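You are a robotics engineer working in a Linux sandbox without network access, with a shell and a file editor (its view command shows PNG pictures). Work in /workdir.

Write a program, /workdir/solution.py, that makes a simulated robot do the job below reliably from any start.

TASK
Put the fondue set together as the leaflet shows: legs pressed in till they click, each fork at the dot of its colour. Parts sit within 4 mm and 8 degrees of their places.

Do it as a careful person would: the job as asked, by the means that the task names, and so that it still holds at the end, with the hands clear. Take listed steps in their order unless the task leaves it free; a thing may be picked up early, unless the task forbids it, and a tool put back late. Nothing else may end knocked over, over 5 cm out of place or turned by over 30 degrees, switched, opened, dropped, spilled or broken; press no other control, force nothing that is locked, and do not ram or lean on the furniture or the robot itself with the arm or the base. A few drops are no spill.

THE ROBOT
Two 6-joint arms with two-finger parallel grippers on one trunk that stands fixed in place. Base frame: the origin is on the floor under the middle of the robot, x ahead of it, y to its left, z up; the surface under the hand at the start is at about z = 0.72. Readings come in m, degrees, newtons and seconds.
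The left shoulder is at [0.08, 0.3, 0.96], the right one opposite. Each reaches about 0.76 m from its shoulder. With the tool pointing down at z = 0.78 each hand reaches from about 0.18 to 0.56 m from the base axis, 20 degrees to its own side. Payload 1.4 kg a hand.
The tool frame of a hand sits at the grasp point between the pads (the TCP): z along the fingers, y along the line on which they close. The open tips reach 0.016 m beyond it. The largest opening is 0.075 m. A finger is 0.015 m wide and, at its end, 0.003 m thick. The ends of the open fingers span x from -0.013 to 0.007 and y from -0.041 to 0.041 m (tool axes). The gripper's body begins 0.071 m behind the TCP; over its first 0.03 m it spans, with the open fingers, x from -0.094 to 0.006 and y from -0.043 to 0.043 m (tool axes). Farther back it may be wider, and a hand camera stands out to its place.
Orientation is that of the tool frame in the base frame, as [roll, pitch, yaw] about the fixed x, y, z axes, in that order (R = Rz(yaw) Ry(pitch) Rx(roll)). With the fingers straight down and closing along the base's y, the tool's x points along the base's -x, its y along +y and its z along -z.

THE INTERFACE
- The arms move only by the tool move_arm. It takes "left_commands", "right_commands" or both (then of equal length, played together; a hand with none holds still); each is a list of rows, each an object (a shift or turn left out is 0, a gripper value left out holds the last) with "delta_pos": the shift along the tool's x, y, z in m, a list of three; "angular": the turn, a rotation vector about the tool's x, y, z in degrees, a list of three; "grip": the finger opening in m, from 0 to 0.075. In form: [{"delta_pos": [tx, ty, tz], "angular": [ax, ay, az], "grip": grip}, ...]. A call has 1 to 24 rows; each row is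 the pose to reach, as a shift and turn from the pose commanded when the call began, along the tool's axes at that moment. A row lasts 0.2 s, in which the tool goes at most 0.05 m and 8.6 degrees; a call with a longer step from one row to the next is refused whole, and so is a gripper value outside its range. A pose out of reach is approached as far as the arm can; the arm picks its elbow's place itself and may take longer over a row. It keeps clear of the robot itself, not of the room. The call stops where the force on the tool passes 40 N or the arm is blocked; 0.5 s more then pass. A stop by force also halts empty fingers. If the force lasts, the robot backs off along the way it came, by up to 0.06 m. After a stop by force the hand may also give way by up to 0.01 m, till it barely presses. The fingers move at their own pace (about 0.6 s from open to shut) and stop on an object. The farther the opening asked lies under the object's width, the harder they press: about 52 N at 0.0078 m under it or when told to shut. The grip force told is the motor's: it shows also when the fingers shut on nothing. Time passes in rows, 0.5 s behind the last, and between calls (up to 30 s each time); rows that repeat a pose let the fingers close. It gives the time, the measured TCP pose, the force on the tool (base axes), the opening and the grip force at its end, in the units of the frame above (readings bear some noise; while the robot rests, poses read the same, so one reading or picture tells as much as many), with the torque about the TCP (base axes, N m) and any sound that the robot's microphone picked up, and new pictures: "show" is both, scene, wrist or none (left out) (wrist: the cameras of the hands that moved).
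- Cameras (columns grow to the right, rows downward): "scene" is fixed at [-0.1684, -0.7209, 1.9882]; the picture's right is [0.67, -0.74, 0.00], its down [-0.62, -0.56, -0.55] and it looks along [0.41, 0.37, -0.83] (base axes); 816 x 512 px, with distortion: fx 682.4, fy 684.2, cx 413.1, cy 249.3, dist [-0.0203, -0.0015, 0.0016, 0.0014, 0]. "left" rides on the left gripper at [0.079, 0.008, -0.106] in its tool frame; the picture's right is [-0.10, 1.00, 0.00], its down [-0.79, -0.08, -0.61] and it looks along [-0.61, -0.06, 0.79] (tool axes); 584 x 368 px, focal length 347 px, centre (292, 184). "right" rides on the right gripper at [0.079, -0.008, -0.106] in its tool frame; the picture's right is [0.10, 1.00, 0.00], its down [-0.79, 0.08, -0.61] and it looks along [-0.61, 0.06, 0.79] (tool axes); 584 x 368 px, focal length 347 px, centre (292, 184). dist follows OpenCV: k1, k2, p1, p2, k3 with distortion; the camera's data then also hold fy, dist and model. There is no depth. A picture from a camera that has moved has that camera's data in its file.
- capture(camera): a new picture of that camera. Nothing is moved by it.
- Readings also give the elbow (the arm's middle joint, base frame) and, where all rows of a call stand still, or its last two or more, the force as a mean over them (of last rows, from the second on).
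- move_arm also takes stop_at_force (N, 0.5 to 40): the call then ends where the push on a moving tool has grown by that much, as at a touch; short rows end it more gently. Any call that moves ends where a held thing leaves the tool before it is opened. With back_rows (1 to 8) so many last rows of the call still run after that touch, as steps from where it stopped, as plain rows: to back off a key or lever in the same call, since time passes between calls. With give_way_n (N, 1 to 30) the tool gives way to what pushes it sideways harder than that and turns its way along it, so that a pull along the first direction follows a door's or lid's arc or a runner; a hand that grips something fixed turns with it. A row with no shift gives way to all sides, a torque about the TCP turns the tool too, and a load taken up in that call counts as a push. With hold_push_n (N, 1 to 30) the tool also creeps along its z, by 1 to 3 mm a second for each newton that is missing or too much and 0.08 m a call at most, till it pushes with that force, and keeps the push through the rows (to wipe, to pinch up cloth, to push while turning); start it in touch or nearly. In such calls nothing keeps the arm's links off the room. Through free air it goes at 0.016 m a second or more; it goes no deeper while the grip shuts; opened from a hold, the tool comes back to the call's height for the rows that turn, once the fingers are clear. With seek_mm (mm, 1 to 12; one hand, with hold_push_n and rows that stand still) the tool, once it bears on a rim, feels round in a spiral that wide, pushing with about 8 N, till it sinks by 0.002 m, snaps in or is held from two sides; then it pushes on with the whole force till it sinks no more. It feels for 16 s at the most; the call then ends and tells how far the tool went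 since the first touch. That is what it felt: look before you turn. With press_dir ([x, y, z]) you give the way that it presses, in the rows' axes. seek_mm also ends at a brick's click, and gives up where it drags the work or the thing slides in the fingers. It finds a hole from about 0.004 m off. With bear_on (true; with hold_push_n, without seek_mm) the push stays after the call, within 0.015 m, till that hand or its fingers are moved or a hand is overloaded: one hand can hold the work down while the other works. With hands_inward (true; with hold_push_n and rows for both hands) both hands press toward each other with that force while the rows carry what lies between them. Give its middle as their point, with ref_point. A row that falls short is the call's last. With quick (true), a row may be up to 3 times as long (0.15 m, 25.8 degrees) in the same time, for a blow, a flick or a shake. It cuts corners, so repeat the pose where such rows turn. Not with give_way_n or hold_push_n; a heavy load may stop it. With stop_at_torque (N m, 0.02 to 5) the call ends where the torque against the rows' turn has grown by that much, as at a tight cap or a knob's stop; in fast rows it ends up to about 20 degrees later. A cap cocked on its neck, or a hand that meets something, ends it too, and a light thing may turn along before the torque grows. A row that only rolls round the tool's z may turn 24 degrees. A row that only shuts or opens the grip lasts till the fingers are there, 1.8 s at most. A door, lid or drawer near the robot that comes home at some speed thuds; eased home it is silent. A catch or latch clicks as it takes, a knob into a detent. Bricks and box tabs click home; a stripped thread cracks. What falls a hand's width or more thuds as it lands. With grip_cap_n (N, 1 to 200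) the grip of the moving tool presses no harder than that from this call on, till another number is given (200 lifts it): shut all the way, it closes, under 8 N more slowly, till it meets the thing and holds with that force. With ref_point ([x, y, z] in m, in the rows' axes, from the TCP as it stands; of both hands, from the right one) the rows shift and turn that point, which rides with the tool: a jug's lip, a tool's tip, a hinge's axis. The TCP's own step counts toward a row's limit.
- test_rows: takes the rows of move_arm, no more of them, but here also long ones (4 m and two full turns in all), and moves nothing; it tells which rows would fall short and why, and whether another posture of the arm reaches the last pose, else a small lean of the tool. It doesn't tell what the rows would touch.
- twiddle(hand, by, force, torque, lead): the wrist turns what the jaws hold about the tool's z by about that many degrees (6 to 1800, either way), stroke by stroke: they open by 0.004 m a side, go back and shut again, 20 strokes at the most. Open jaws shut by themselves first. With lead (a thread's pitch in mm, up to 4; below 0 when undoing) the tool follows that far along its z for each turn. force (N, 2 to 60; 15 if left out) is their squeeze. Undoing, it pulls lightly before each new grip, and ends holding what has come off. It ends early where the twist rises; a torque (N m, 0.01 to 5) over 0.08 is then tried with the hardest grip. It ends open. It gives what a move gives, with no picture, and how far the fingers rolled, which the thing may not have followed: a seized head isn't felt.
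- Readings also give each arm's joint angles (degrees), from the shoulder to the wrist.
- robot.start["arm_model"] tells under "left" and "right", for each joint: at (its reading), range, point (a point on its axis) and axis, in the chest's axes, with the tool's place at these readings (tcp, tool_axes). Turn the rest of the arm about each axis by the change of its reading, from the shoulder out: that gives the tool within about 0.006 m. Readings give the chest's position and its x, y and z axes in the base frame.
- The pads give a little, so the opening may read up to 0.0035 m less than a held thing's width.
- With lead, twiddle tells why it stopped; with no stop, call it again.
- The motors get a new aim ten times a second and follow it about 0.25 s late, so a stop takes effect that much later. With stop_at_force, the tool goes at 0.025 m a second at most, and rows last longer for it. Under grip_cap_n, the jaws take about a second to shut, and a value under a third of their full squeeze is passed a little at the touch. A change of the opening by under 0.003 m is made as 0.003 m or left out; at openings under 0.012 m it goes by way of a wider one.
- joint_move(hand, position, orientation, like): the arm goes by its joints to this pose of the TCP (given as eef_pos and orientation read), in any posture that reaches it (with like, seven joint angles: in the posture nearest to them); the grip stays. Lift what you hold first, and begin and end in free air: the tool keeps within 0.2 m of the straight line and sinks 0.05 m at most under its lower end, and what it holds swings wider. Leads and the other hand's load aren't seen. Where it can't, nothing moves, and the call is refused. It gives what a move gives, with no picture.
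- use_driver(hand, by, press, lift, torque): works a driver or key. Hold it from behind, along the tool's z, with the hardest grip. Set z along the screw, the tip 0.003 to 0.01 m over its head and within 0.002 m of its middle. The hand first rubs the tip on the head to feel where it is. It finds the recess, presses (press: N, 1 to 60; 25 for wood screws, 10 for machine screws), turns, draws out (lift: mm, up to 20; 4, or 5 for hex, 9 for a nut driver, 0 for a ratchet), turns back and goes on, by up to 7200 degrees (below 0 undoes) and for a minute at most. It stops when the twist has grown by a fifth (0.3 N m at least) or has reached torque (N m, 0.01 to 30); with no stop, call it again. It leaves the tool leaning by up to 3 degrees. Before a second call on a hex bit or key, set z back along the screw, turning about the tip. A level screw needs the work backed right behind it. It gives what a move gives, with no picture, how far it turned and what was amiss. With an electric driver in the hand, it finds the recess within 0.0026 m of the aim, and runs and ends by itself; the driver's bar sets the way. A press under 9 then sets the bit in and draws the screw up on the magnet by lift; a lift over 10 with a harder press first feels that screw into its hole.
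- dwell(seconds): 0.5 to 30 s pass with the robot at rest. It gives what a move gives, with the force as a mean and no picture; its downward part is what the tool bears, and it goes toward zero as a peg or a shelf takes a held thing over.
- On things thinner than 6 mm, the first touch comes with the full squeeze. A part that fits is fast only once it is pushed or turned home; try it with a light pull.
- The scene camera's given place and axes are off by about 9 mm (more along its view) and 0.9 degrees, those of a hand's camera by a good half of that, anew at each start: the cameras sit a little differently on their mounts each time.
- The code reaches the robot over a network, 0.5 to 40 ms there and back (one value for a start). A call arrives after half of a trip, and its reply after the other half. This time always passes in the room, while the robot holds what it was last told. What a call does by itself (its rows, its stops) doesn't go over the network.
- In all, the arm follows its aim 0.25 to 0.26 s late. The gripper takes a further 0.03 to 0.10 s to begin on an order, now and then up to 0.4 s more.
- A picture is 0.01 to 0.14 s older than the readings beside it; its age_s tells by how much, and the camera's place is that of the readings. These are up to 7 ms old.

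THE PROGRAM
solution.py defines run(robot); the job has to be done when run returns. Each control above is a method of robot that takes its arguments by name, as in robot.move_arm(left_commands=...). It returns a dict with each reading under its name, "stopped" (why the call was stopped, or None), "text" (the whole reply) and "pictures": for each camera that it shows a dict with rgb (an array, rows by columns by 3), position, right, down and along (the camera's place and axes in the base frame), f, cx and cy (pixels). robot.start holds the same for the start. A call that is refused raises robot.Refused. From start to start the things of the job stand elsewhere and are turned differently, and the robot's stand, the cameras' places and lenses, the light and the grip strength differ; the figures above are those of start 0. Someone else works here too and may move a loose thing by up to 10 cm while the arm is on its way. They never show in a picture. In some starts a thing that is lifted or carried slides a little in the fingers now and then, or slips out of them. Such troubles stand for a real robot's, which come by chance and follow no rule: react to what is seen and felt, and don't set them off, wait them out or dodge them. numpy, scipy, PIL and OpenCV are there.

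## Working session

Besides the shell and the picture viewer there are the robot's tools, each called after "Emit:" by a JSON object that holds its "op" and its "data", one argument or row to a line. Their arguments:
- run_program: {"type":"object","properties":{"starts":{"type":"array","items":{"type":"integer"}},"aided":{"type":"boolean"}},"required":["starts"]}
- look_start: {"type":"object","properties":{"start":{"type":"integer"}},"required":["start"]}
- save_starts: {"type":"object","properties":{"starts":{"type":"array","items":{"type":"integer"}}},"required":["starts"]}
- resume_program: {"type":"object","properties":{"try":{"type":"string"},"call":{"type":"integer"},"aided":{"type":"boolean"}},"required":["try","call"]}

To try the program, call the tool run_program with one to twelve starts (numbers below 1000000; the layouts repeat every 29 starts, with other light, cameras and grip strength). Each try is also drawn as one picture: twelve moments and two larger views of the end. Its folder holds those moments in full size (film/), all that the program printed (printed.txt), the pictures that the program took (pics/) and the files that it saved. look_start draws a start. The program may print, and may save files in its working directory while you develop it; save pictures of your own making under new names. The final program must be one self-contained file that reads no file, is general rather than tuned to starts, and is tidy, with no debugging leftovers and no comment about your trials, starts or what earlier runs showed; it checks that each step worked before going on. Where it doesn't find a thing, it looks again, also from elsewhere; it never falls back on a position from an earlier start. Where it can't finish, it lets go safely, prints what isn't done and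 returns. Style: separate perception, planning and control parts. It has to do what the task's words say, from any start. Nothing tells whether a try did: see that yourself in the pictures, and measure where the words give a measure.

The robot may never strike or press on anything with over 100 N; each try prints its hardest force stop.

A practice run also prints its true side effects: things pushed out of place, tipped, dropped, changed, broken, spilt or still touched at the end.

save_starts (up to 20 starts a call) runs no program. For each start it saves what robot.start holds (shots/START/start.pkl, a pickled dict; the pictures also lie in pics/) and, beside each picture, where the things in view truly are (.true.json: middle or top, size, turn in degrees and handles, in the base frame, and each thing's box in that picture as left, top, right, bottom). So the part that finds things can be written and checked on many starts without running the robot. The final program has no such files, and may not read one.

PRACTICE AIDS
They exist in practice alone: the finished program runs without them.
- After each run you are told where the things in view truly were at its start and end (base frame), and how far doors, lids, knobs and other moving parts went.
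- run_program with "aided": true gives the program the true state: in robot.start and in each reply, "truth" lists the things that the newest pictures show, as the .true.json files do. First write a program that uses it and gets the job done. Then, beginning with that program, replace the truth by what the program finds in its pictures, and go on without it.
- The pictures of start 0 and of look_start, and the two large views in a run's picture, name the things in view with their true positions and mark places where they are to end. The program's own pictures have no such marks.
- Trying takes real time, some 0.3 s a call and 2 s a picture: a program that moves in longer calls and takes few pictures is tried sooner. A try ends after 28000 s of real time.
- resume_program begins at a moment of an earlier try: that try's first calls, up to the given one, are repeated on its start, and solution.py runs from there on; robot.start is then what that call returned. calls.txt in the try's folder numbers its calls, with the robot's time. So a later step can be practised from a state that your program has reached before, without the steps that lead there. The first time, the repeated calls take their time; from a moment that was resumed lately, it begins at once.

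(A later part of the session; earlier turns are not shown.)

```bash
cd /workdir && cat src/f_planning.py
```

```text
from c_models import *

# =============================================================================
# Planning: grips, paths and viewpoints that are in reach and touch nothing
# =============================================================================

SLACK = 2.5               # degrees that every joint keeps from its ends
FAR = 0.03                # clearances beyond this count as equal


def with_radius(points):
    return np.c_[points, np.zeros(len(points))]


class Room:
    """What an arm has to keep clear of."""

    def __init__(self, bodies, floor=TABLE):
        self.bodies, self.floor = [*bodies, TRUNK], floor
        self.backs = [inverse(body.pose) for body in self.bodies]
        corners = np.array([apply(body.pose, list(product(*body.shape.bounds.T))) for body in self.bodies])
        self.low, self.high = corners.min(1) - FAR, corners.max(1) + FAR

    def gaps(self, balls):
        """How far each ball (x, y, z, radius) is from everything."""
        points, radii = balls[..., :3].reshape(-1, 3), balls[..., 3].ravel()
        gaps = np.minimum(points[:, 2] - radii - self.floor, FAR)
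        low, high = points - radii[:, None], points + radii[:, None]
        for k in np.flatnonzero(((self.low < high.max(0)) & (self.high > low.min(0))).all(1)):
            near = np.flatnonzero(((self.low[k] < high) & (self.high[k] > low)).all(1))
            if len(near):
                found = self.bodies[k].shape.distance(apply(self.backs[k], points[near])) - radii[near]
                gaps[near] = np.minimum(gaps[near], found)
        return gaps.reshape(balls.shape[:-1])

    def clearance(self, side, tools, gap, load=None):
        """The least gap of hand, arm and load (points in the tool's frame) at each pose of the tool."""
        local = hand_balls(gap)
        if load is not None:
            local = np.vstack([local, with_radius(load)])
        hand = np.concatenate([apply(tools, local[:, :3]), np.tile(local[:, 3:], (len(tools), 1, 1))], -1)
        return self.gaps(np.concatenate([hand, arm_balls(side, solve(side, tools)[0])], 1)).min(1)


def posture_cost(q, slack):
    """How much a posture is disliked: near the joints' ends or the full stretch, or with a twisted wrist."""
    stretch = 1.5 * np.exp((STRAIGHT + LEAST_BEND - q[..., 2]) / 4)
    return 1.5 * np.exp(-slack / 7) + stretch + 0.3 * ((q[..., 4] - 90) / 40) ** 2 + 0.3 * (q[..., 5] / 80) ** 2


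def crowding(clearance, wanted):
    return 2 * max(0.0, 1 - clearance / wanted) ** 2


@dataclass
class Stop:
    """A hand at a part, taking it or leaving it."""
    cost: float
    tool: np.ndarray      # the tool's pose with the part at rest
    gap: float            # the opening with which the fingers pass the part
    away: np.ndarray      # the shift of the empty hand to where it is clear of the part
    lift: np.ndarray      # the shift of the full hand to where the part is free


class Station:
    """Finds how one hand can best work at a part that rests at a pose, for each of its grips."""

    def __init__(self, arm, kind, rest, bodies, stuck=0.0, opening=(0.02, 0.011), grips=None):
        self.arm, self.kind, self.rest, self.stuck, self.opening = arm, kind, rest, stuck, opening
        self.grips = grips or kind.grips
        self.room, self.crowded = Room(bodies), Room([*bodies, Body(kind.shape, rest)])
        self.tools = (rest @ pose(rot_z(kind.turns))) @ np.array([grip.tool for grip in self.grips])[:, None]
        centre = pose(attitude(bearing(rest[:3, 3] - SHOULDER[arm.side]), 30), rest[:3, 3])
        error = step_between(centre, arm.reading_for(centre))
        read = pose(turn(np.degrees(error[3:])) @ self.tools[..., :3, :3], self.tools[..., :3, 3] + error[:3])
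        q, slack = solve(arm.side, read)
        self.costs = np.where(slack > SLACK - 2, posture_cost(q, np.maximum(slack, 0)), np.inf)
        self.bounds, self.surcharges = self.costs.min(1), np.array([grip.cost for grip in self.grips], float)
        self.found = {}

    def best(self, index):
        """The cheapest Stop with this grip, or None."""
        if index not in self.found:
            best = None
            for k in np.argsort(self.costs[index]):
                if self.costs[index, k] >= (best.cost if best else np.inf):
                    break
                stop = self.check(self.grips[index], self.tools[index, k], self.costs[index, k])
                if stop and (not best or stop.cost < best.cost):
                    best = stop
            self.found[index] = best
        return self.found[index]

    def check(self, grip, tool, cost):
        side = self.arm.side
        gaps = [min(grip.span + extra, OPEN) for extra in self.opening]
        if self.room.clearance(side, tool[None], gaps[-1])[0] < MM or not self.arm.reaches(tool):
            return None
        inward = -heading(bearing(tool[:3, 3] - SHOULDER[side]))
        load = apply(inverse(grip.shut), self.kind.shape.skin)
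        if self.stuck:
            lifts = [self.rest[:3, 2] * (self.stuck + 0.008)]
        else:
            lifts = [UP * (0.032 if self.kind.name == "tin" else 0.025) + inward * back for back in (0, 0.015, -0.02, 0.035, -0.04)]
        lift, lift_cost = self.way_out(tool, lifts, lambda tools: min(
            self.room.clearance(side, tools, grip.width).min(), 2 * self.room.gaps(with_radius(apply(tools[-1], load))).min()))
        if lift is None:
            return None
        top = apply(self.rest, self.kind.shape.skin)[:, 2].max() - tool[2, 3] + 0.028
        ways = [unit(way) for way in (UP * 0.4 - tool[:3, 2], UP, -tool[:3, 2], UP + inward)]
        aways = [way * min(top / max(way[2], 0.1), 0.055 if way[2] < 0.95 else top) for way in ways]
        best = None
        for n, gap in enumerate(gaps):
            away, away_cost = self.way_out(tool, aways, lambda tools: min(
                self.room.clearance(side, tools, gap).min(), 3 * self.crowded.clearance(side, tools, gap).min()))
            if away is not None and (not best or cost + lift_cost + away_cost + 0.3 * n < best.cost):
                best = Stop(cost + lift_cost + away_cost + 0.3 * n, tool, gap, away, lift)
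                if away_cost < 0.3:
                    break
        return best

    def way_out(self, tool, shifts, clearance_of):
        """The best of these shifts of the tool, and its cost."""
        best = None, np.inf
        for n, shift in enumerate(shifts):
            if 0.15 * n < best[1] and self.arm.reaches(shifted(tool, shift)):
                clearance = clearance_of(shifted(tool, np.linspace(0, 1, 3 + int(norm(shift) / 0.02))[:, None] * shift))
                if clearance > MM and 0.15 * n + crowding(clearance, 0.006) < best[1]:
                    best = shift, 0.15 * n + crowding(clearance, 0.006)
        return best


@dataclass
class Transfer:
    """One hand takes a part and sets it down elsewhere."""
    cost: float
    side: str
    grip: Grip
    take: Stop
    leave: Stop
    rest: np.ndarray      # where the part is to come to rest


def best_transfer(sources, targets, limit=np.inf):
    """The cheapest Transfer under the limit between Stations, which are given for each hand."""
    options = sorted((source.surcharges[k] + source.bounds[k] + target.bounds[k], n, k)
                     for n, (source, target) in enumerate(zip(sources, targets))
                     for k in range(len(source.bounds)))
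    best = None
    for bound, n, k in options:
        if bound >= (best.cost if best else limit):
            break
        take = sources[n].best(k)
        leave = take and targets[n].best(k)
        if leave:
            cost = sources[n].surcharges[k] + take.cost + leave.cost
            if cost < (best.cost if best else limit):
                best = Transfer(cost, sources[n].arm.side, sources[n].grips[k], take, leave, targets[n].rest)
    return best


def sloped(kind, T, slope):
    """The pose of a part that lies at T, once it is lifted by so many degrees about its lower end."""
    foot, R = apply(T, UP * kind.shape.bounds[0, 2]), turn(np.cross(T[:3, 2], UP) * slope)
    return pose(R, foot - R @ foot) @ T


def seat_station(arm, seat, bodies, grips=None, drop=None):
    drop = seat.kind.drops[0] if drop is None else drop
    return Station(arm, seat.kind, raised(seat.pose, drop), bodies, seat.clear - drop, (0.014, 0.008), grips or seat.kind.holds)


class Planner:
    """Chooses which hand brings which part where."""

    EASY = 3.0            # a transfer that costs more is not made if there is a better way
    RELAY = 1.5           # what it costs to put a part down and take it up again

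    def __init__(self, arms, scene):
        self.arms, self.scene = list(arms), scene
        self.tried = []           # the part, hand and grip of each transfer so far; a second try had better differ

    def sources(self, part, *gone):
        """How each hand can take a part where it lies, once some other things are gone."""
        stations = [Station(arm, part.kind, part.pose, self.scene.obstacles(part, *gone), part.stuck) for arm in self.arms]
        for station, (moved, side, grip) in product(stations, self.tried):
            if moved is part and side == station.arm.side:
                station.surcharges += [0.1 + 0.4 * (apart(grip.tool, g.tool)[1] < 8) for g in station.grips]
        return stations

    def effort(self, part, *gone):
        """What it costs to take a part at all."""
        sources = self.sources(part, *gone)
        transfer = best_transfer(sources, sources)
        return (transfer.cost + transfer.grip.cost) / 2 if transfer else np.inf

    def direct(self, seats, part=None):
        """The part for the first of these seats, chosen so that the others can follow, and its Transfer or None."""
        parts = [seats[0].wants or part] if seats[0].wants or part else self.scene.loose(seats[0].kind.name)
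        sources, transfers = [self.sources(part) for part in parts], []
        for n, seat in enumerate(seats[:len(parts)]):
            bodies = self.scene.obstacles(*parts) + [Body(seat.kind.shape, earlier.pose) for earlier in seats[:n]]
            targets = [seat_station(arm, seat, bodies) for arm in self.arms]
            transfers.append([best_transfer(source, targets) for source in sources])
        costs = [[min(transfer.cost if transfer else np.inf, 2 * self.EASY) for transfer in row] for row in transfers]
        costs[0] = np.multiply(costs[0], 1.3)       # the easy ones first: that makes room for the others
        k = linear_sum_assignment(costs)[1][0]
        return parts[k], transfers[0][k]

    def between(self, part, rest):
        """The Transfer of a part to a pose on bare ground, or None."""
        return best_transfer(self.sources(part), self.stations(part, rest, part.kind.holds))

    def stations(self, part, rest, grips):
        return [Station(arm, part.kind, rest, self.scene.obstacles(part), grips=grips) for arm in self.arms]

    def parking_places(self, part, near, avoid=()):
        """Poses in which a part can rest for a while on bare, level ground; roomy ones near a point first."""
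        scene, kind = self.scene, part.kind
        spots = lattice((0.18, 0.42, 0), 0.03) + (0.43, scene.base.place[1] + 0.03, 0)
        spots[:, 2] = scene.ground(spots)
        room = Room([*scene.things(part), *avoid], -np.inf)
        if kind.is_rod or tilt_of(part.pose) > 135:
            ways = [rot_z(yaw) @ rot_y(90) for yaw in range(0, 360, 45)]
        else:
            ways = rot_z([0] if len(kind.turns) == len(ROUND) else np.arange(0, 360 / len(kind.turns), 40))
        places = []
        for R in ways:
            poses = np.array([kind.resting(R, spot) for spot in spots])
            skins = apply(poses, kind.shape.skin[::max(1, len(kind.shape.skin) // 40)])
            under = scene.ground((spots[:, None] + 1.25 * (skins - spots[:, None])).reshape(-1, 3)).reshape(len(spots), -1)
            space = room.gaps(np.insert(skins, 3, 0.035, axis=2)).min(1) + 0.035
            on_table = TABLE_TOP.distance(apply(inverse(scene.rack.pose), spots)) <= 0
            worth = np.where((np.ptp(under, axis=1) < MM) & (space > 0.012) & on_table,
                             space - 0.1 * norm(spots - near, axis=1), -np.inf)
            for _ in range(max(2, 8 // len(ways))):
                k = worth.argmax()
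                if np.isfinite(worth[k]):
                    places.append((worth[k], poses[k]))
                worth[norm(spots - spots[k], axis=1) < 0.08] = -np.inf
        return [T for _, T in sorted(places, key=lambda place: -place[0])]

    def relay(self, part, seat=None, limit=np.inf, avoid=()):
        """The Transfer to a parking place, chosen so that the part can well go on from there to its seat; or None."""
        sources, bodies, best = self.sources(part), self.scene.obstacles(part), None
        targets = seat and [seat_station(arm, seat, bodies) for arm in self.arms]
        for T in self.parking_places(part, (part.middle + self.scene.base.place) / 2, avoid):
            middles = self.stations(part, T, part.kind.grips)
            first = best_transfer(sources, self.stations(part, T, part.kind.holds), limit)
            second = first and best_transfer(middles, targets or middles, limit - first.cost)
            if second:
                best, limit = first, first.cost + second.cost - 0.3
        return best

    def blocker(self, part):
        """The loose part, if any, that is worth moving to lessen the effort of taking this one."""
        effort = self.effort(part)
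        neighbours = [body for body in self.scene.loose() if effort > self.EASY and body is not part and not body.stuck
                      and norm(body.middle - part.middle) < 0.15 + body.shape.radius]
        efforts = [self.effort(part, body) for body in neighbours]
        return neighbours[np.argmin(efforts)] if min(efforts, default=np.inf) < effort - self.RELAY else None

    def haul(self, goal):
        """The arm, and its tool's pose on the base, that can best drag the base to a pose by a socket or a leg."""
        scene, options = self.scene, []
        way = np.array([between(scene.base.pose, goal, share) for share in np.linspace(0, 1, 6)])
        room, rest = Room(scene.obstacles()), Room(scene.things(*scene.assembly()), -np.inf)
        gaps = rest.gaps(np.insert(apply(way, BASE.skin), 3, 0, axis=2)).min(1)
        if gaps.min() < min(0.008, gaps[0] - MM):
            return None
        for at, tilt, azimuth in product(SOCKETS, (10, 25, 40), range(0, 360, 15)):
            has_leg = any(part.seat and part.seat.at[:2] == at for part in scene.named("leg"))
            hold = pinch((*at, BOARD + (40 if has_leg else 3.5)), azimuth, tilt, 8)
            for arm in self.arms:
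                q, slack = solve(arm.side, way @ hold)
                if slack.min() > 3 * SLACK:
                    lever = np.cross(scene.base.pose[:3, :2] @ at * MM, unit(goal[:3, 3] - scene.base.place))[2]
                    options.append((posture_cost(q, slack).max() + 10 * abs(lever) + has_leg, arm, hold))
        for _, arm, hold in sorted(options, key=lambda option: option[0]):
            approach = scene.base.pose @ hold @ pose(p=np.linspace((0, 0, 0), (0, 0, -0.04), 4))
            if (room.clearance(arm.side, approach, 0.04).min() > 0.003 and all(map(arm.reaches, way @ hold))
                    and rest.clearance(arm.side, way @ hold, 0.04).min() > 0.008):
                return arm, hold
        return None

    def base_aside(self, part):
        """The pose, if any, to which it is worth dragging the base to lessen the effort of taking a part."""
        scene, start, effort = self.scene, self.scene.base.pose, self.effort(part)
        if effort < self.EASY:
            return None
        least, best = self.effort(part, *scene.assembly()), (effort - self.RELAY, None)
        shifts = lattice((0.12, 0.06, 0), (0.02, 0.02, 1))
        for shift in sorted(shifts[shifts[:, 0] <= 0], key=norm)[1:]:
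            if least + 10 * norm(shift) < best[0] and self.haul(shifted(start, shift)):
                scene.move_base(shifted(start, shift))
                best = min(best, (self.effort(part) + 10 * norm(shift), shift), key=lambda b: b[0])
                scene.move_base(start)
        spares = () if best[1] is None else (0.012, 0.006, 0)         # it will not stop just where it should
        return next(filter(self.haul, (shifted(start, best[1] + unit(best[1]) * spare) for spare in spares)), None)


def detours(side, start, goal):
    """Joint angles through which a way from one pose to another might lead."""
    poses = []
    middle = forward(side, (solve(side, start)[0] + solve(side, goal)[0]) / 2)[0]
    for T in (start, goal, middle):
        inward = -heading(bearing(T[:3, 3] - SHOULDER[side]))
        poses += [shifted(T, UP * up + inward * back) for up in (0.025, 0.06, 0.11, 0.17) for back in (0, 0.04, 0.11)]
        poses += [shifted(T, UP * up - inward * 0.05) for up in (0.04, 0.11, 0.17)]
        poses += [shifted(T, -T[:3, 2] * back) for back in (0.04, 0.09)]
        poses += [pose(attitude(bearing(-inward), 30), SHOULDER[side] - inward * out + UP * 0.07) for out in (0.33, 0.45)]
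    q, slack = solve(side, np.array(poses))
    return q[slack > SLACK]


def creep_out(arm, reading, tool, room, load):
    """Joint angles along a chain of short steps that leads from a tight spot up into the open."""
    dice, chain = np.random.default_rng(0), []
    for _ in range(9):
        shifts, turns = dice.normal(0, 0.013, (150, 3)) + UP * 0.012, Rotation.from_rotvec(dice.normal(0, 0.05, (150, 3)))
        q, slack = solve(arm.side, pose(turns.as_matrix() @ reading[:3, :3], reading[:3, 3] + shifts))
        tools = pose(turns.as_matrix() @ tool[:3, :3], tool[:3, 3] + shifts)[slack > SLACK][:50]
        if not len(tools):
            break
        k = np.argmax(0.03 * np.log(np.clip(room.clearance(arm.side, tools, arm.gap, load), 1e-5, 0.022)) + tools[:, 2, 3])
        chain.append(q[slack > SLACK][k])
        tool, reading = tools[k], forward(arm.side, chain[-1])[0]
    return np.reshape(chain, (-1, 6))


class Roadmap:
    """Postures of an arm, the first two being the ends of a way, and the search for that way among them."""

    def __init__(self, arm, q, tools, room, load, cruise):
        self.side, self.gap, self.q, self.room, self.load, self.cruise = arm.side, arm.gap, q, room, load, cruise
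        nodes = forward(arm.side, q)[0]
        self.ends, self.own = nodes[:2], arm.own
        self.errors = np.array([step_between(node, tool) for node, tool in zip(nodes, tools)])
        self.at_ends = room.clearance(arm.side, tools[:2], arm.gap, load)
        self.own_at_ends = min(self.own.clearance(arm.side, self.ends, arm.gap).min() - MM, 0.004)
        self.lengths = norm(nodes[:, None, :3, 3] - nodes[:, :3, 3], axis=2) + 0.0015 * np.abs(q[:, None] - q).max(2)

    def is_clear(self, a, b, margin):
        """Whether a leg keeps the margin and the cruising height; near the ends it may be tighter and lower."""
        share = np.linspace(0, 1, 3 + int(self.lengths[a, b] / 0.018))[:, None]
        read = forward(self.side, self.q[a] + (self.q[b] - self.q[a]) * share)[0]
        error = self.errors[a] + (self.errors[b] - self.errors[a]) * share
        tools = pose(Rotation.from_rotvec(error[:, 3:]).as_matrix() @ read[:, :3, :3], read[:, :3, 3] + error[:, :3])
        offsets = read[:, None, :3, 3] - self.ends[:, :3, 3]
        lowest = self.ends[:, 2, 3] + self.errors[:2, 2] + 0.6 * norm(offsets[..., :2], axis=2) - 0.008
        least, gone = np.minimum(self.at_ends * 0.7, self.at_ends - MM), norm(offsets, axis=2)
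        needed = np.maximum(least + 10 * margin * gone, np.minimum(least + 0.3 * gone, MM))
        return ((tools[:, 2, 3] >= np.minimum(lowest.min(1), self.cruise)).all()
                and (self.room.clearance(self.side, tools, self.gap, self.load) >= np.minimum(needed.min(1), margin)).all()
                and (self.own.clearance(self.side, read, self.gap) >= self.own_at_ends).all())

    def search(self, margin):
        """The postures at the corners of the shortest clear way, or None."""
        costs, passed = self.lengths + 0.05, set()
        for _ in range(300):
            before = dijkstra(costs, indices=1, return_predecessors=True)[1]
            if before[0] < 0:
                break
            way = [0]
            while way[-1] != 1:
                way.append(before[way[-1]])
            for a, b in sorted(set(zip(way, way[1:])) - passed, key=min):
                if not self.is_clear(a, b, margin):
                    costs[a, b] = costs[b, a] = 0
                    break
                passed.add((a, b))
            else:
                return self.q[way]
        return None


def route(arm, start, goal, room, load=None, cruise=0.81):
    """The joint angles at the corners of a clear way from the tool's pose to another, or None."""
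    ends = np.array([arm.reading, arm.reading_for(goal)])
    q = np.vstack([solve(arm.side, ends)[0], detours(arm.side, *ends)])
    for margin, is_tight in ((0.02, False), (0.014, True), (0.009, False), (0.005, False)):
        if is_tight:
            q = np.vstack([q, *(creep_out(arm, reading, tool, room, load) for reading, tool in zip(ends, (start, goal)))])
        tools = np.array([start, *(arm.truth_for(T) for T in forward(arm.side, q[1:])[0])])
        clearances = room.clearance(arm.side, tools, arm.gap, load)
        free = clearances >= min(0.7 * clearances[:2].min(), clearances[:2].min() - MM, margin)
        corners = Roadmap(arm, q[free], tools[free], room, load, cruise).search(margin)
        if corners is not None:
            return corners
    return None


SIGHT = unit(np.array([-0.42, 0, 0.907]))     # the middle of what the fingers leave free, in the tool's axes


def viewpoints(arm, points, room, distance, direction, screens=()):
    """Poses from which the hand's camera sees most of some points, about from this distance and in this direction."""
    side, target = arm.side, points.mean(0)
    out = bearing(target - SHOULDER[side])
    swing, tilt, far = np.array(list(product(range(-70, 71, 10), range(-30, 71, 10), (0.85, 1, 1.2, 1.45, 1.8)))).T
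    R = attitude(out + swing, tilt)
    cameras = target - R @ SIGHT * (distance * far)[:, None]
    tools = pose(R, cameras - R @ arm.mount[:3, 3])
    q, slack = solve(side, tools)
    costs = posture_cost(q, np.maximum(slack, 0)) + 12 * np.log(far) ** 2 + 12 * (1 - R @ SIGHT @ unit(direction))
    found = []
    for k in np.argsort(costs):
        if len(found) >= 3 and costs[k] > sorted(found)[2][0]:
            break
        if slack[k] > SLACK + 3 and room.clearance(side, tools[k:k + 1], arm.gap)[0] > 0.02 and arm.reaches(tools[k]):
            hidden = np.zeros(len(points), bool)
            for body in screens:
                back = inverse(body.pose)
                hidden |= body.shape.hides(apply(back, cameras[k]), apply(back, points))
            if not hidden.all():
                found.append((costs[k] + 8 * hidden.mean(), k))
    return [tools[k] for _, k in sorted(found)[:3]]


def looking(azimuth, slant):
    """The direction of a look that slants from straight down toward the azimuth."""
    return heading(azimuth) * np.sin(np.radians(slant)) - UP * np.cos(np.radians(slant))
```

```bash
cd /workdir && cat src/g_control.py src/h_eyes.py
```

```text
from f_planning import *

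# =============================================================================
# Control: moving the arms by what their readings tell
# =============================================================================


class Trouble(Exception):
    """A step went wrong; the job looks at how things stand and tries again."""


class Lost(Trouble):
    """A thing is not where it was thought to be."""

    def __init__(self, thing, why):
        super().__init__(why)
        self.thing = thing


class Misheld(Trouble):
    """The held part has to be put down and gripped anew."""


class NoWay(Trouble):
    """No clear way leads to where an arm is to go."""


class Bumped(Trouble):
    """An arm has met something that it did not expect."""


class Link:
    """The robot and the last thing that it told."""

    def __init__(self, robot):
        self.robot, self.reply = robot, robot.start
        self.clicks = 0           # how many clicks have been heard

    def move(self, control, **arguments):
        """Moves an arm by one of the robot's controls. Returns why it stopped short, or None."""
        try:
            self.reply = getattr(self.robot, control)(**arguments)
        except self.robot.Refused as refusal:
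            raise Trouble(f"a move was refused: {refusal}") from refusal
        self.clicks += bool(re.search("heard.*(snap|click)", self.reply["text"]))
        return self.reply["stopped"] or ("out of reach" if "out of reach" in self.reply["text"] else None)


class Arm:
    """One arm. Its methods take true poses of the tool and turn them into commands."""

    BACKLASH = np.array([0.04, 0.16, 0.08, 0.22, 0.25, 0.25])     # degrees by which friction holds each joint back

    def __init__(self, link, side):
        self.link, self.side = link, side
        self.calibration = Calibration(side)
        self.bias = np.zeros(6)           # what the last picture showed the calibration to be off by here
        self.command = self.reading
        self.aim = self.joints            # where the command holds the joints, but for the scatter of each move
        self.drag = np.zeros(6)           # how far friction now holds them back
        self.own = Room([KEEP_OUT], -np.inf)
        self.wood = np.zeros(3)           # the tint that the table has for this hand's camera
        self.claims = []                  # poses to which the tool is about to go, for the other arm to leave free
        self.part = self.held = None      # what the fingers hold, and its pose in the tool's frame
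        self.width = 0.0                  # its width between the pads

    def told(self, name):
        return self.link.reply[f"{self.side}_{name}"]

    @property
    def reading(self):
        return pose(Rotation.from_euler("xyz", self.told("orientation"), degrees=True).as_matrix(), self.told("eef_pos"))

    @property
    def joints(self):
        return solve(self.side, self.reading)[0]

    @property
    def tool(self):
        return self.truth_for(self.reading)

    @property
    def gap(self):
        return self.told("finger_gap")

    @property
    def force(self):
        return np.array(self.told("force"))

    @property
    def mount(self):
        return self.calibration.mount

    def body(self, margin=0.0):
        return arm_body(self.side, self.reading, self.tool, self.gap, margin)

    def space(self):
        """The bodies that the other arm has to keep clear of."""
        return [self.body(0.015), *(arm_body(self.side, self.reading_for(T), T, self.gap, 0.01) for T in self.claims)]

    def truth_for(self, reading):
        return nudged(self.calibration.truth(reading), self.bias)

    def reading_for(self, tool):
        return self.calibration.reading(nudged(tool, -self.bias))

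    def reaches(self, tool):
        reading = self.reading_for(tool)
        return solve(self.side, reading)[1] > SLACK and (
            reading[0, 3] > 0.33 or self.own.clearance(self.side, reading[None], 0.05)[0] > 0.002)

    @property
    def grasp(self):
        """The Grip that the fingers have on what they hold."""
        return Grip(inverse(self.held), self.width, 0.0)

    def hold(self, part):
        """Notes that a part, or none, rides with the tool from now on."""
        self.part, self.held = part, part and inverse(self.tool) @ part.pose

    def set_bias(self, bias, carry=True):
        self.bias = bias
        if self.part and carry:
            self.part.pose = self.tool @ self.held

    def command_for(self, q):
        """The command that would hold the joints at these angles if they had no friction."""
        return nudged(self.command, step_between(*forward(self.side, [self.aim + self.drag, q])[0]))

    def expect(self, commands):
        """Works out where these commands will leave the joints, and their friction."""
        free = forward(self.side, self.aim + self.drag)[0]
        path = [nudged(free, step_between(self.command, command)) for command in commands]
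        for q in solve(self.side, np.array(path))[0]:
            self.drag = np.clip(q - self.aim, -self.BACKLASH, self.BACKLASH)
            self.aim = q - self.drag

    def play(self, commands, grip=None, **options):
        """Sends commanded poses, one a row. Returns why the arm stopped short, or None."""
        stopped = None
        self.expect(commands)
        for first in range(0, len(commands), 24):
            steps = inverse(self.command) @ np.array(commands[first:first + 24])
            rows = [{"delta_pos": step[:3, 3].tolist(), "angular": turn_of(step[:3, :3]).tolist()} for step in steps]
            if grip is not None:
                rows = [dict(row, grip=float(np.clip(grip, 0, OPEN))) for row in rows]
            stopped = self.link.move("move_arm", **{f"{self.side}_commands": rows}, **options)
            self.command = self.reading if stopped else pose(commands[first:first + 24][-1][:3, :3], self.reading[:3, 3])
            if stopped:
                break
        if self.told("joint angles")[3] < STRAIGHT:
            self.bend_elbow()
        surprise = apart(forward(self.side, self.aim)[0], self.reading)[0]
        self.aim += (self.joints - self.aim) * (1.0 if stopped or options else np.clip(surprise / 0.004, 0.35, 1))
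        self.set_bias(self.bias)
        if self.part and ("left the tool" in (stopped or "") or self.gap < max(0.3 * self.width, self.width - 0.005)):
            part = self.part
            self.hold(None)
            raise Lost(part, f"the {part.name} slipped out of the fingers")
        return stopped

    def bend_elbow(self):
        """Rows cannot bring back an elbow that has gone through its full stretch, but a move by the joints can."""
        goal = shifted(self.reading, unit(SHOULDER[self.side] - self.reading[:3, 3]) * 0.006 + UP * 0.008)
        log('ELBOW', self.told("joint angles"))  # dev
        self.link.move("joint_move", hand=self.side, position=goal[:3, 3].tolist(),
                       orientation=Rotation.from_matrix(goal[:3, :3]).as_euler("xyz", degrees=True).tolist(),
                       like=np.insert(solve(self.side, goal)[0], 2, 0).tolist())
        log('ELBOW now', self.told("joint angles"), (self.reading - goal)[:3, 3] / MM)  # dev
        self.command = pose(goal[:3, :3], self.reading[:3, 3])

    def slide(self, tool, pace=0.012, onward=None):
        """Moves straight to a pose nearby, so many metres a row, allowing for the joints' friction.

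        With onward, the friction is then taken up for a move in that direction, which will so keep its line.
        """
        q = solve(self.side, self.reading_for(tool))[0]
        goal = self.command_for(q + np.where(np.abs(q - self.aim) > 0.04, self.BACKLASH * np.sign(q - self.aim), self.drag))
        shares = eased(max(apart(self.command, goal)[0] / pace, np.abs(q - self.aim).max() / 3))
        commands = [between(self.command, goal, share) for share in shares]
        if onward is not None:
            ahead = solve(self.side, self.reading_for(shifted(tool, onward * 0.006)))[0] - q
            commands += [goal, self.command_for(q + np.clip(ahead, -self.BACKLASH, self.BACKLASH))]
        return self.play(commands)

    def miss(self, tool, levers=np.zeros((1, 3))):
        """How far some points that ride with the tool are from where this pose puts them; height counts less."""
        return norm((apply(tool, levers) - apply(self.tool, levers)) * (1, 1, 0.4), axis=1).max()

    def settle(self, tool, tolerance, levers=np.zeros((1, 3)), tries=3, onward=None):
        """Corrects the command till the miss is small. Returns False if the hand seems to have met something."""
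        force = self.force
        for n in range(tries):
            before = self.miss(tool, levers)
            if before < tolerance and (n or onward is None):
                break
            stopped = self.slide(tool, onward=onward)
            if stopped or norm(self.force - force) > 14 or self.miss(tool, levers) > max(0.006, 0.8 * before):
                log('MET', stopped, self.force - force, before / MM, self.miss(tool, levers) / MM)  # dev
                return False
        return True

    def follow(self, tool):
        """Moves straight to a pose, getting back on the line after each stretch."""
        start = self.tool
        count = 1 + int(apart(start, tool)[0] / 0.03)
        for n in range(count):
            stopped = self.slide(between(start, tool, (n + 1) / count))
            if stopped:
                raise Trouble(f"the {self.side} hand was stopped: {stopped}")

    def press(self, force, rows, path=(), direction=-UP, **options):
        """Creeps down till the tool pushes with this force, then keeps that push along a path of the tool."""
        steps = [self.command @ inverse(self.reading_for(path[0])) @ self.reading_for(tool) for tool in path]
        return self.play([self.command] * rows + steps, hold_push_n=force, press_dir=(direction @ self.tool[:3, :3]).tolist(), **options)

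    def drag_along(self, way):
        """Slides what the fingers pinch over the table. It is borne up lightly meanwhile, or it would wedge."""
        start, asked = self.tool[:3, 3], np.zeros(3)
        for _ in range(3 + int(norm(way) / 0.025)):
            left = (start + way - self.tool[:3, 3]) * (1, 1, 0)
            if norm(left) < 0.005 or norm(asked + left - way) > 0.05:
                break
            step = unit(left) * min(norm(left), 0.025)
            sink = UP * max(self.tool[2, 3] - start[2] - 0.002, 0)
            stopped = self.press(1, 0, [shifted(self.tool, (step - sink) * share) for share in np.linspace(0, 1, 9)], UP)
            log('drag', (self.tool[:3, 3] - start) / MM, self.force, stopped)  # dev
            if stopped:
                return
            asked += step
        self.slide(shifted(self.tool, (self.tool[:3, 3] - start - asked) * (0.7, 0.7, -1)))     # takes the strain off

    def swing(self, q, pace):
        """Moves by the joints to these angles, so many metres a row. Returns why it stopped short, or None."""
        start = solve(self.side, self.command)[0]
        path = forward(self.side, np.linspace(start, q, 25))[0]
        rows = max(max(distance / pace, angle / (pace * 190)) for distance, angle in map(apart, path, path[1:])) * 24
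        shares = eased(max(rows, np.abs(q - start).max() / 8))[:, None]
        return self.play(list(forward(self.side, start + (q - start) * shares)[0]))

    def travel(self, corners, pace=0.035):
        """Moves by the joints through these corners. If it meets something, it goes back to the last one."""
        for last, corner in zip(corners, corners[1:]):
            stopped = self.swing(corner, pace)
            if stopped:
                self.swing(last, pace / 2)
                raise Bumped(f"the {self.side} arm stopped on its way: {stopped}")

    def grip(self, gap):
        self.play([self.command], gap)


def eased(rows):
    """Shares of a way, one a row, for a move that takes so many rows at full speed and starts and ends gently."""
    count = int(np.ceil(rows + (2.0 if rows > 1 else 0.0 if rows > 0 else 1.0)))
    speeds = np.minimum(np.minimum(np.arange(count), np.arange(count)[::-1]) + 1, 3)
    return np.cumsum(speeds) / speeds.sum()
from e_perception import *
from g_control import *

# =============================================================================
# Control: going places and looking at things
# =============================================================================

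TALL, SMALL = 0.945, 0.785        # heights that nothing on the table, and no loose part but the pot, reaches
SWEEPS = [[("left", 0.33, 0.43, 0, 15, 0.36), ("left", 0.5, 0.42, 0, 30, 0.36), ("left", 0.7, 0.38, 0, 45, 0.36),
           ("left", 0.7, 0.18, 0, 45, 0.36), ("left", 0.68, 0, 0, 50, 0.36), ("right", 0.68, -0.02, 0, 42, 0.36),
           ("right", 0.66, -0.24, 0, 40, 0.36), ("right", 0.5, -0.44, 0, 30, 0.36), ("right", 0.33, -0.48, 0, 20, 0.36)],
          [("right", 0.3, -0.53, -20, 15, 0.3), ("right", 0.45, -0.53, 10, 25, 0.3), ("right", 0.21, -0.3, -50, 15, 0.25),
           ("right", 0.21, -0.05, 20, 25, 0.25), ("right", 0.66, -0.1, 0, 30, 0.27), ("left", 0.7, 0.05, 0, 40, 0.27),
           ("left", 0.21, 0.15, -20, 25, 0.25), ("left", 0.22, 0.3, -50, 15, 0.25)]]
CIRCLES = [[(True, 0, 20, 0.3), (True, 45, 40, 0.3), (True, -45, 40, 0.3)],
           [(False, 0, 45, 0.3), (False, 30, 30, 0.3), (True, 0, 55, 0.36), (True, 0, 0, 0.24)]]


class Explorer:
    """Moves the arms round what is known of the table, and keeps that knowledge fresh."""

    def __init__(self, robot):
        self.robot, self.link, self.scene = robot, Link(robot), Scene()
        self.arms = {side: Arm(self.link, side) for side in SIDES}

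    def room(self, arm):
        """What an arm has to keep clear of; while things are missing, it keeps above them."""
        missing = self.scene.missing() + [part.kind for part in self.scene.parts if part in self.scene.lost]
        floor = TALL if not self.scene.rack else 0.82 if KINDS["pot"] in missing else SMALL if missing else TABLE
        return Room([*self.scene.obstacles(arm.part), *self.arms[other(arm.side)].space()], floor)

    def go(self, arm, tool):
        """Brings the tool to a pose by a clear way."""
        start = arm.tool
        if apart(start, tool)[0] > 0.08:
            arm.set_bias(np.zeros(6))
        load = arm.part and apply(arm.held, arm.part.shape.skin)
        cruise = 0.775 + arm.tool[2, 3] - arm.part.skin[:, 2].min() if arm.part else 0.81
        corners = route(arm, start, tool, self.room(arm), load, cruise)
        if corners is None:
            raise NoWay(f"no clear way for the {arm.side} arm")
        arm.travel(corners, 0.025 if arm.part else 0.035)

    def rest(self, arm):
        """Takes an arm up and out to its own side."""
        out = -30 * SIGN[arm.side]
        tool = pose(attitude(out, 20), SHOULDER[arm.side] + heading(out) * 0.3 + UP * 0.07)
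        if apart(arm.tool, tool)[0] > 0.03:
            self.go(arm, tool)

    def make_way(self, arm):
        """Takes the other arm out of this one's way, unless it holds something."""
        neighbour = self.arms[other(arm.side)]
        if not neighbour.part:
            try:
                self.rest(neighbour)
            except NoWay:
                self.rest(arm)
                self.rest(neighbour)

    def snap(self, arm, picture=None):
        """A view from a hand's camera, placed by the calibrated readings."""
        picture = picture or self.robot.capture(camera=arm.side)["pictures"][arm.side]
        camera, neighbour = arm.tool @ arm.mount, self.arms[other(arm.side)].body()
        view = View(picture, camera, [(hand_solid(arm.gap), inverse(arm.mount), 1.2 * MM), (TRUNK.shape, inverse(camera), 0),
                                      (neighbour.shape, inverse(camera) @ neighbour.pose, 2 * MM)], arm.wood)
        view.tag = (self.robot.count, arm.side)  # dev
        return view

    def aim(self, arm, target, distance, direction, *without):
        """Points a hand's camera at a spot, or at some points. Returns whether it could."""
        screens = [*self.scene.things(*without), self.arms[other(arm.side)].body()] if self.scene.rack else ()
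        for tool in viewpoints(arm, np.atleast_2d(target), self.room(arm), distance, direction, screens):
            with suppress(NoWay):
                self.go(arm, tool)
                return True
        return False

    def sight_base(self, arm, view):
        """Adds to an arm's calibration from a view of the base."""
        covariance = orient(view, [self.scene.base], 0.04)
        if covariance is not None:
            arm.calibration.note(arm.reading, view.pose, covariance)
            learn([a.calibration for a in self.arms.values()], self.scene.base)

    def calibrate(self):
        """Finds the base, and from views of it the errors of both arms. Returns the views."""
        left, right = self.arms["left"], self.arms["right"]
        for arm in (left, right):
            arm.calibration.mount = find_mount(arm.side, self.robot.start["pictures"][arm.side], arm.gap)
        views = [(arm, arm.reading, self.snap(arm, self.robot.start["pictures"][arm.side])) for arm in (left, right)]
        view = views[-1][2]
        for y, swing in ((-0.1, 0), (0.0, 20), (-0.2, -20), (0.1, 0), (-0.1, 30), (None, None)):
            self.scene.base = find_base(view)
            if self.scene.base or y is None:
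                break
            self.aim(right, np.array([0.43, y, MAT]), 0.42, looking(25 + swing, 35))
            view = self.snap(right)
        if not self.scene.base:
            raise Trouble("the base is not to be seen")
        self.sight_base(right, view)
        for arm in (right, left):
            self.make_way(arm)
            wishes = [(0, 0, 0, 35), (20, 0, 40, 45), (20, 0, -40, 45), (60, 0, 0, 65), (-50, 70, -15, 15),
                      (-50, -70, 20, 25), (40, 60, 20, 55), (40, -60, -20, 55), (0, 0, 15, 25), (0, 0, -15, 50)]
            for x, y, swing, slant in wishes:
                target = apply(self.scene.base.pose, np.array([x, y, BOARD]) * MM)
                out = bearing(target - SHOULDER[arm.side])
                if len(arm.calibration.sightings) < 7 and self.aim(arm, target, 0.34, looking(out + swing, slant)):
                    views.append((arm, arm.reading, self.snap(arm)))
                    self.sight_base(arm, views[-1][2])
            if len(arm.calibration.sightings) < 4:
                raise Trouble(f"the {arm.side} camera does not make out the base")
        for arm in (left, right):
            arm.wood = table_tint([view for owner, _, view in views if owner is arm], self.scene.base)
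        for arm, reading, view in views:
            view.pose, view.wood = arm.truth_for(reading) @ arm.mount, arm.wood
        return [view for _, _, view in views]

    def sweep(self, spots):
        """Views of spots on the table: rows of the side that looks, x, y from the base, swing, slant and distance."""
        views = []
        for side, x, y, swing, slant, distance in spots:
            arm, target = self.arms[side], np.array([x, self.scene.base.place[1] + y, MAT])
            self.make_way(arm)
            if self.aim(arm, target, distance, looking(bearing(target - SHOULDER[side]) + swing, slant)):
                views.append(self.snap(arm))
        return views

    def circle(self, points, looks, *without):
        """Views of some points: rows of whether the nearer free hand looks, swing, slant and distance."""
        middle, views = points.mean(0), []
        arms = sorted((arm for arm in self.arms.values() if not arm.part), key=lambda arm: norm(middle - SHOULDER[arm.side]))
        for is_near, swing, slant, distance in looks:
            arm = arms[0 if is_near else -1]
            self.make_way(arm)
            if self.aim(arm, points, distance, looking(bearing(middle - SHOULDER[arm.side]) + swing, slant), *without):
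                views.append(self.snap(arm))
        return views

    def search(self, part, poses):
        """Finds a part again: from several sides where it was last seen, then all over the table."""
        scene, views = self.scene, []
        rest = copy(scene)
        rest.parts = [known for known in scene.parts if known is not part]
        spot = np.r_[part.middle[:2], scene.ground([part.middle])] + lattice((0.04, 0.04, 0), 0.04)
        if scene.is_on_base(part):
            spot = np.vstack([spot, part.skin[::len(part.skin) // 9]])
        for n, looks in enumerate(CIRCLES + SWEEPS):
            for view in self.circle(spot, looks, part) if n < len(CIRCLES) else self.sweep(looks):
                if scene.is_on_base(part):
                    orient(view, [scene.base], 0.012, scene.things())
                views.append(view)
            share, T = find_again(views, rest, part.kind, [part.pose, *poses])
            shot('search', views[-6:], [part.at(T)] if share else [], rest.things())  # dev
            if share > (LIKELY if n else SURE):
                part.pose = T
                log('FOUND', part.name, share, part.place / MM, tilt_of(part.pose))  # dev
                return
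        raise Trouble(f"the {part.name} is nowhere to be seen")

    def relocate_base(self):
        """Finds the base again after it has been moved."""
        scene, views = self.scene, []
        for looks in CIRCLES:
            views += self.circle(scene.base.middle[None], [(*look[:3], 0.38) for look in looks], *scene.assembly())
            T = find_fixture(views, scene.things(*scene.assembly()), BASE, scene.base.pose, (0.09, 0.09), 30)
            shot('base', views, [scene.base.at(scene.base.pose if T is None else T)], scene.things(*scene.assembly()))  # dev
            if T is not None:
                log('BASE moved', (T[:3, 3] - scene.base.place) / MM, yaw_of(T) - yaw_of(scene.base.pose), 'at', T[:3, 3] / MM, yaw_of(T))  # dev
                scene.move_base(T)
                return
        raise Trouble("the base is not to be seen")

    def survey(self):
        """Finds everything, looking into more corners as long as something is missing."""
        views = self.calibrate()
        for spots in SWEEPS:
            views += self.sweep(spots)
            if not self.scene.rack:
                find_fixtures(views, self.scene)
            if self.scene.rack:
                find_parts(views, self.scene)
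            if not self.scene.missing():
                shot('survey', views, self.scene.things())  # dev
                return
        shot('survey', views, self.scene.things())  # dev
        raise Trouble(f"not to be seen: {', '.join(kind.name for kind in self.scene.missing())}")
```

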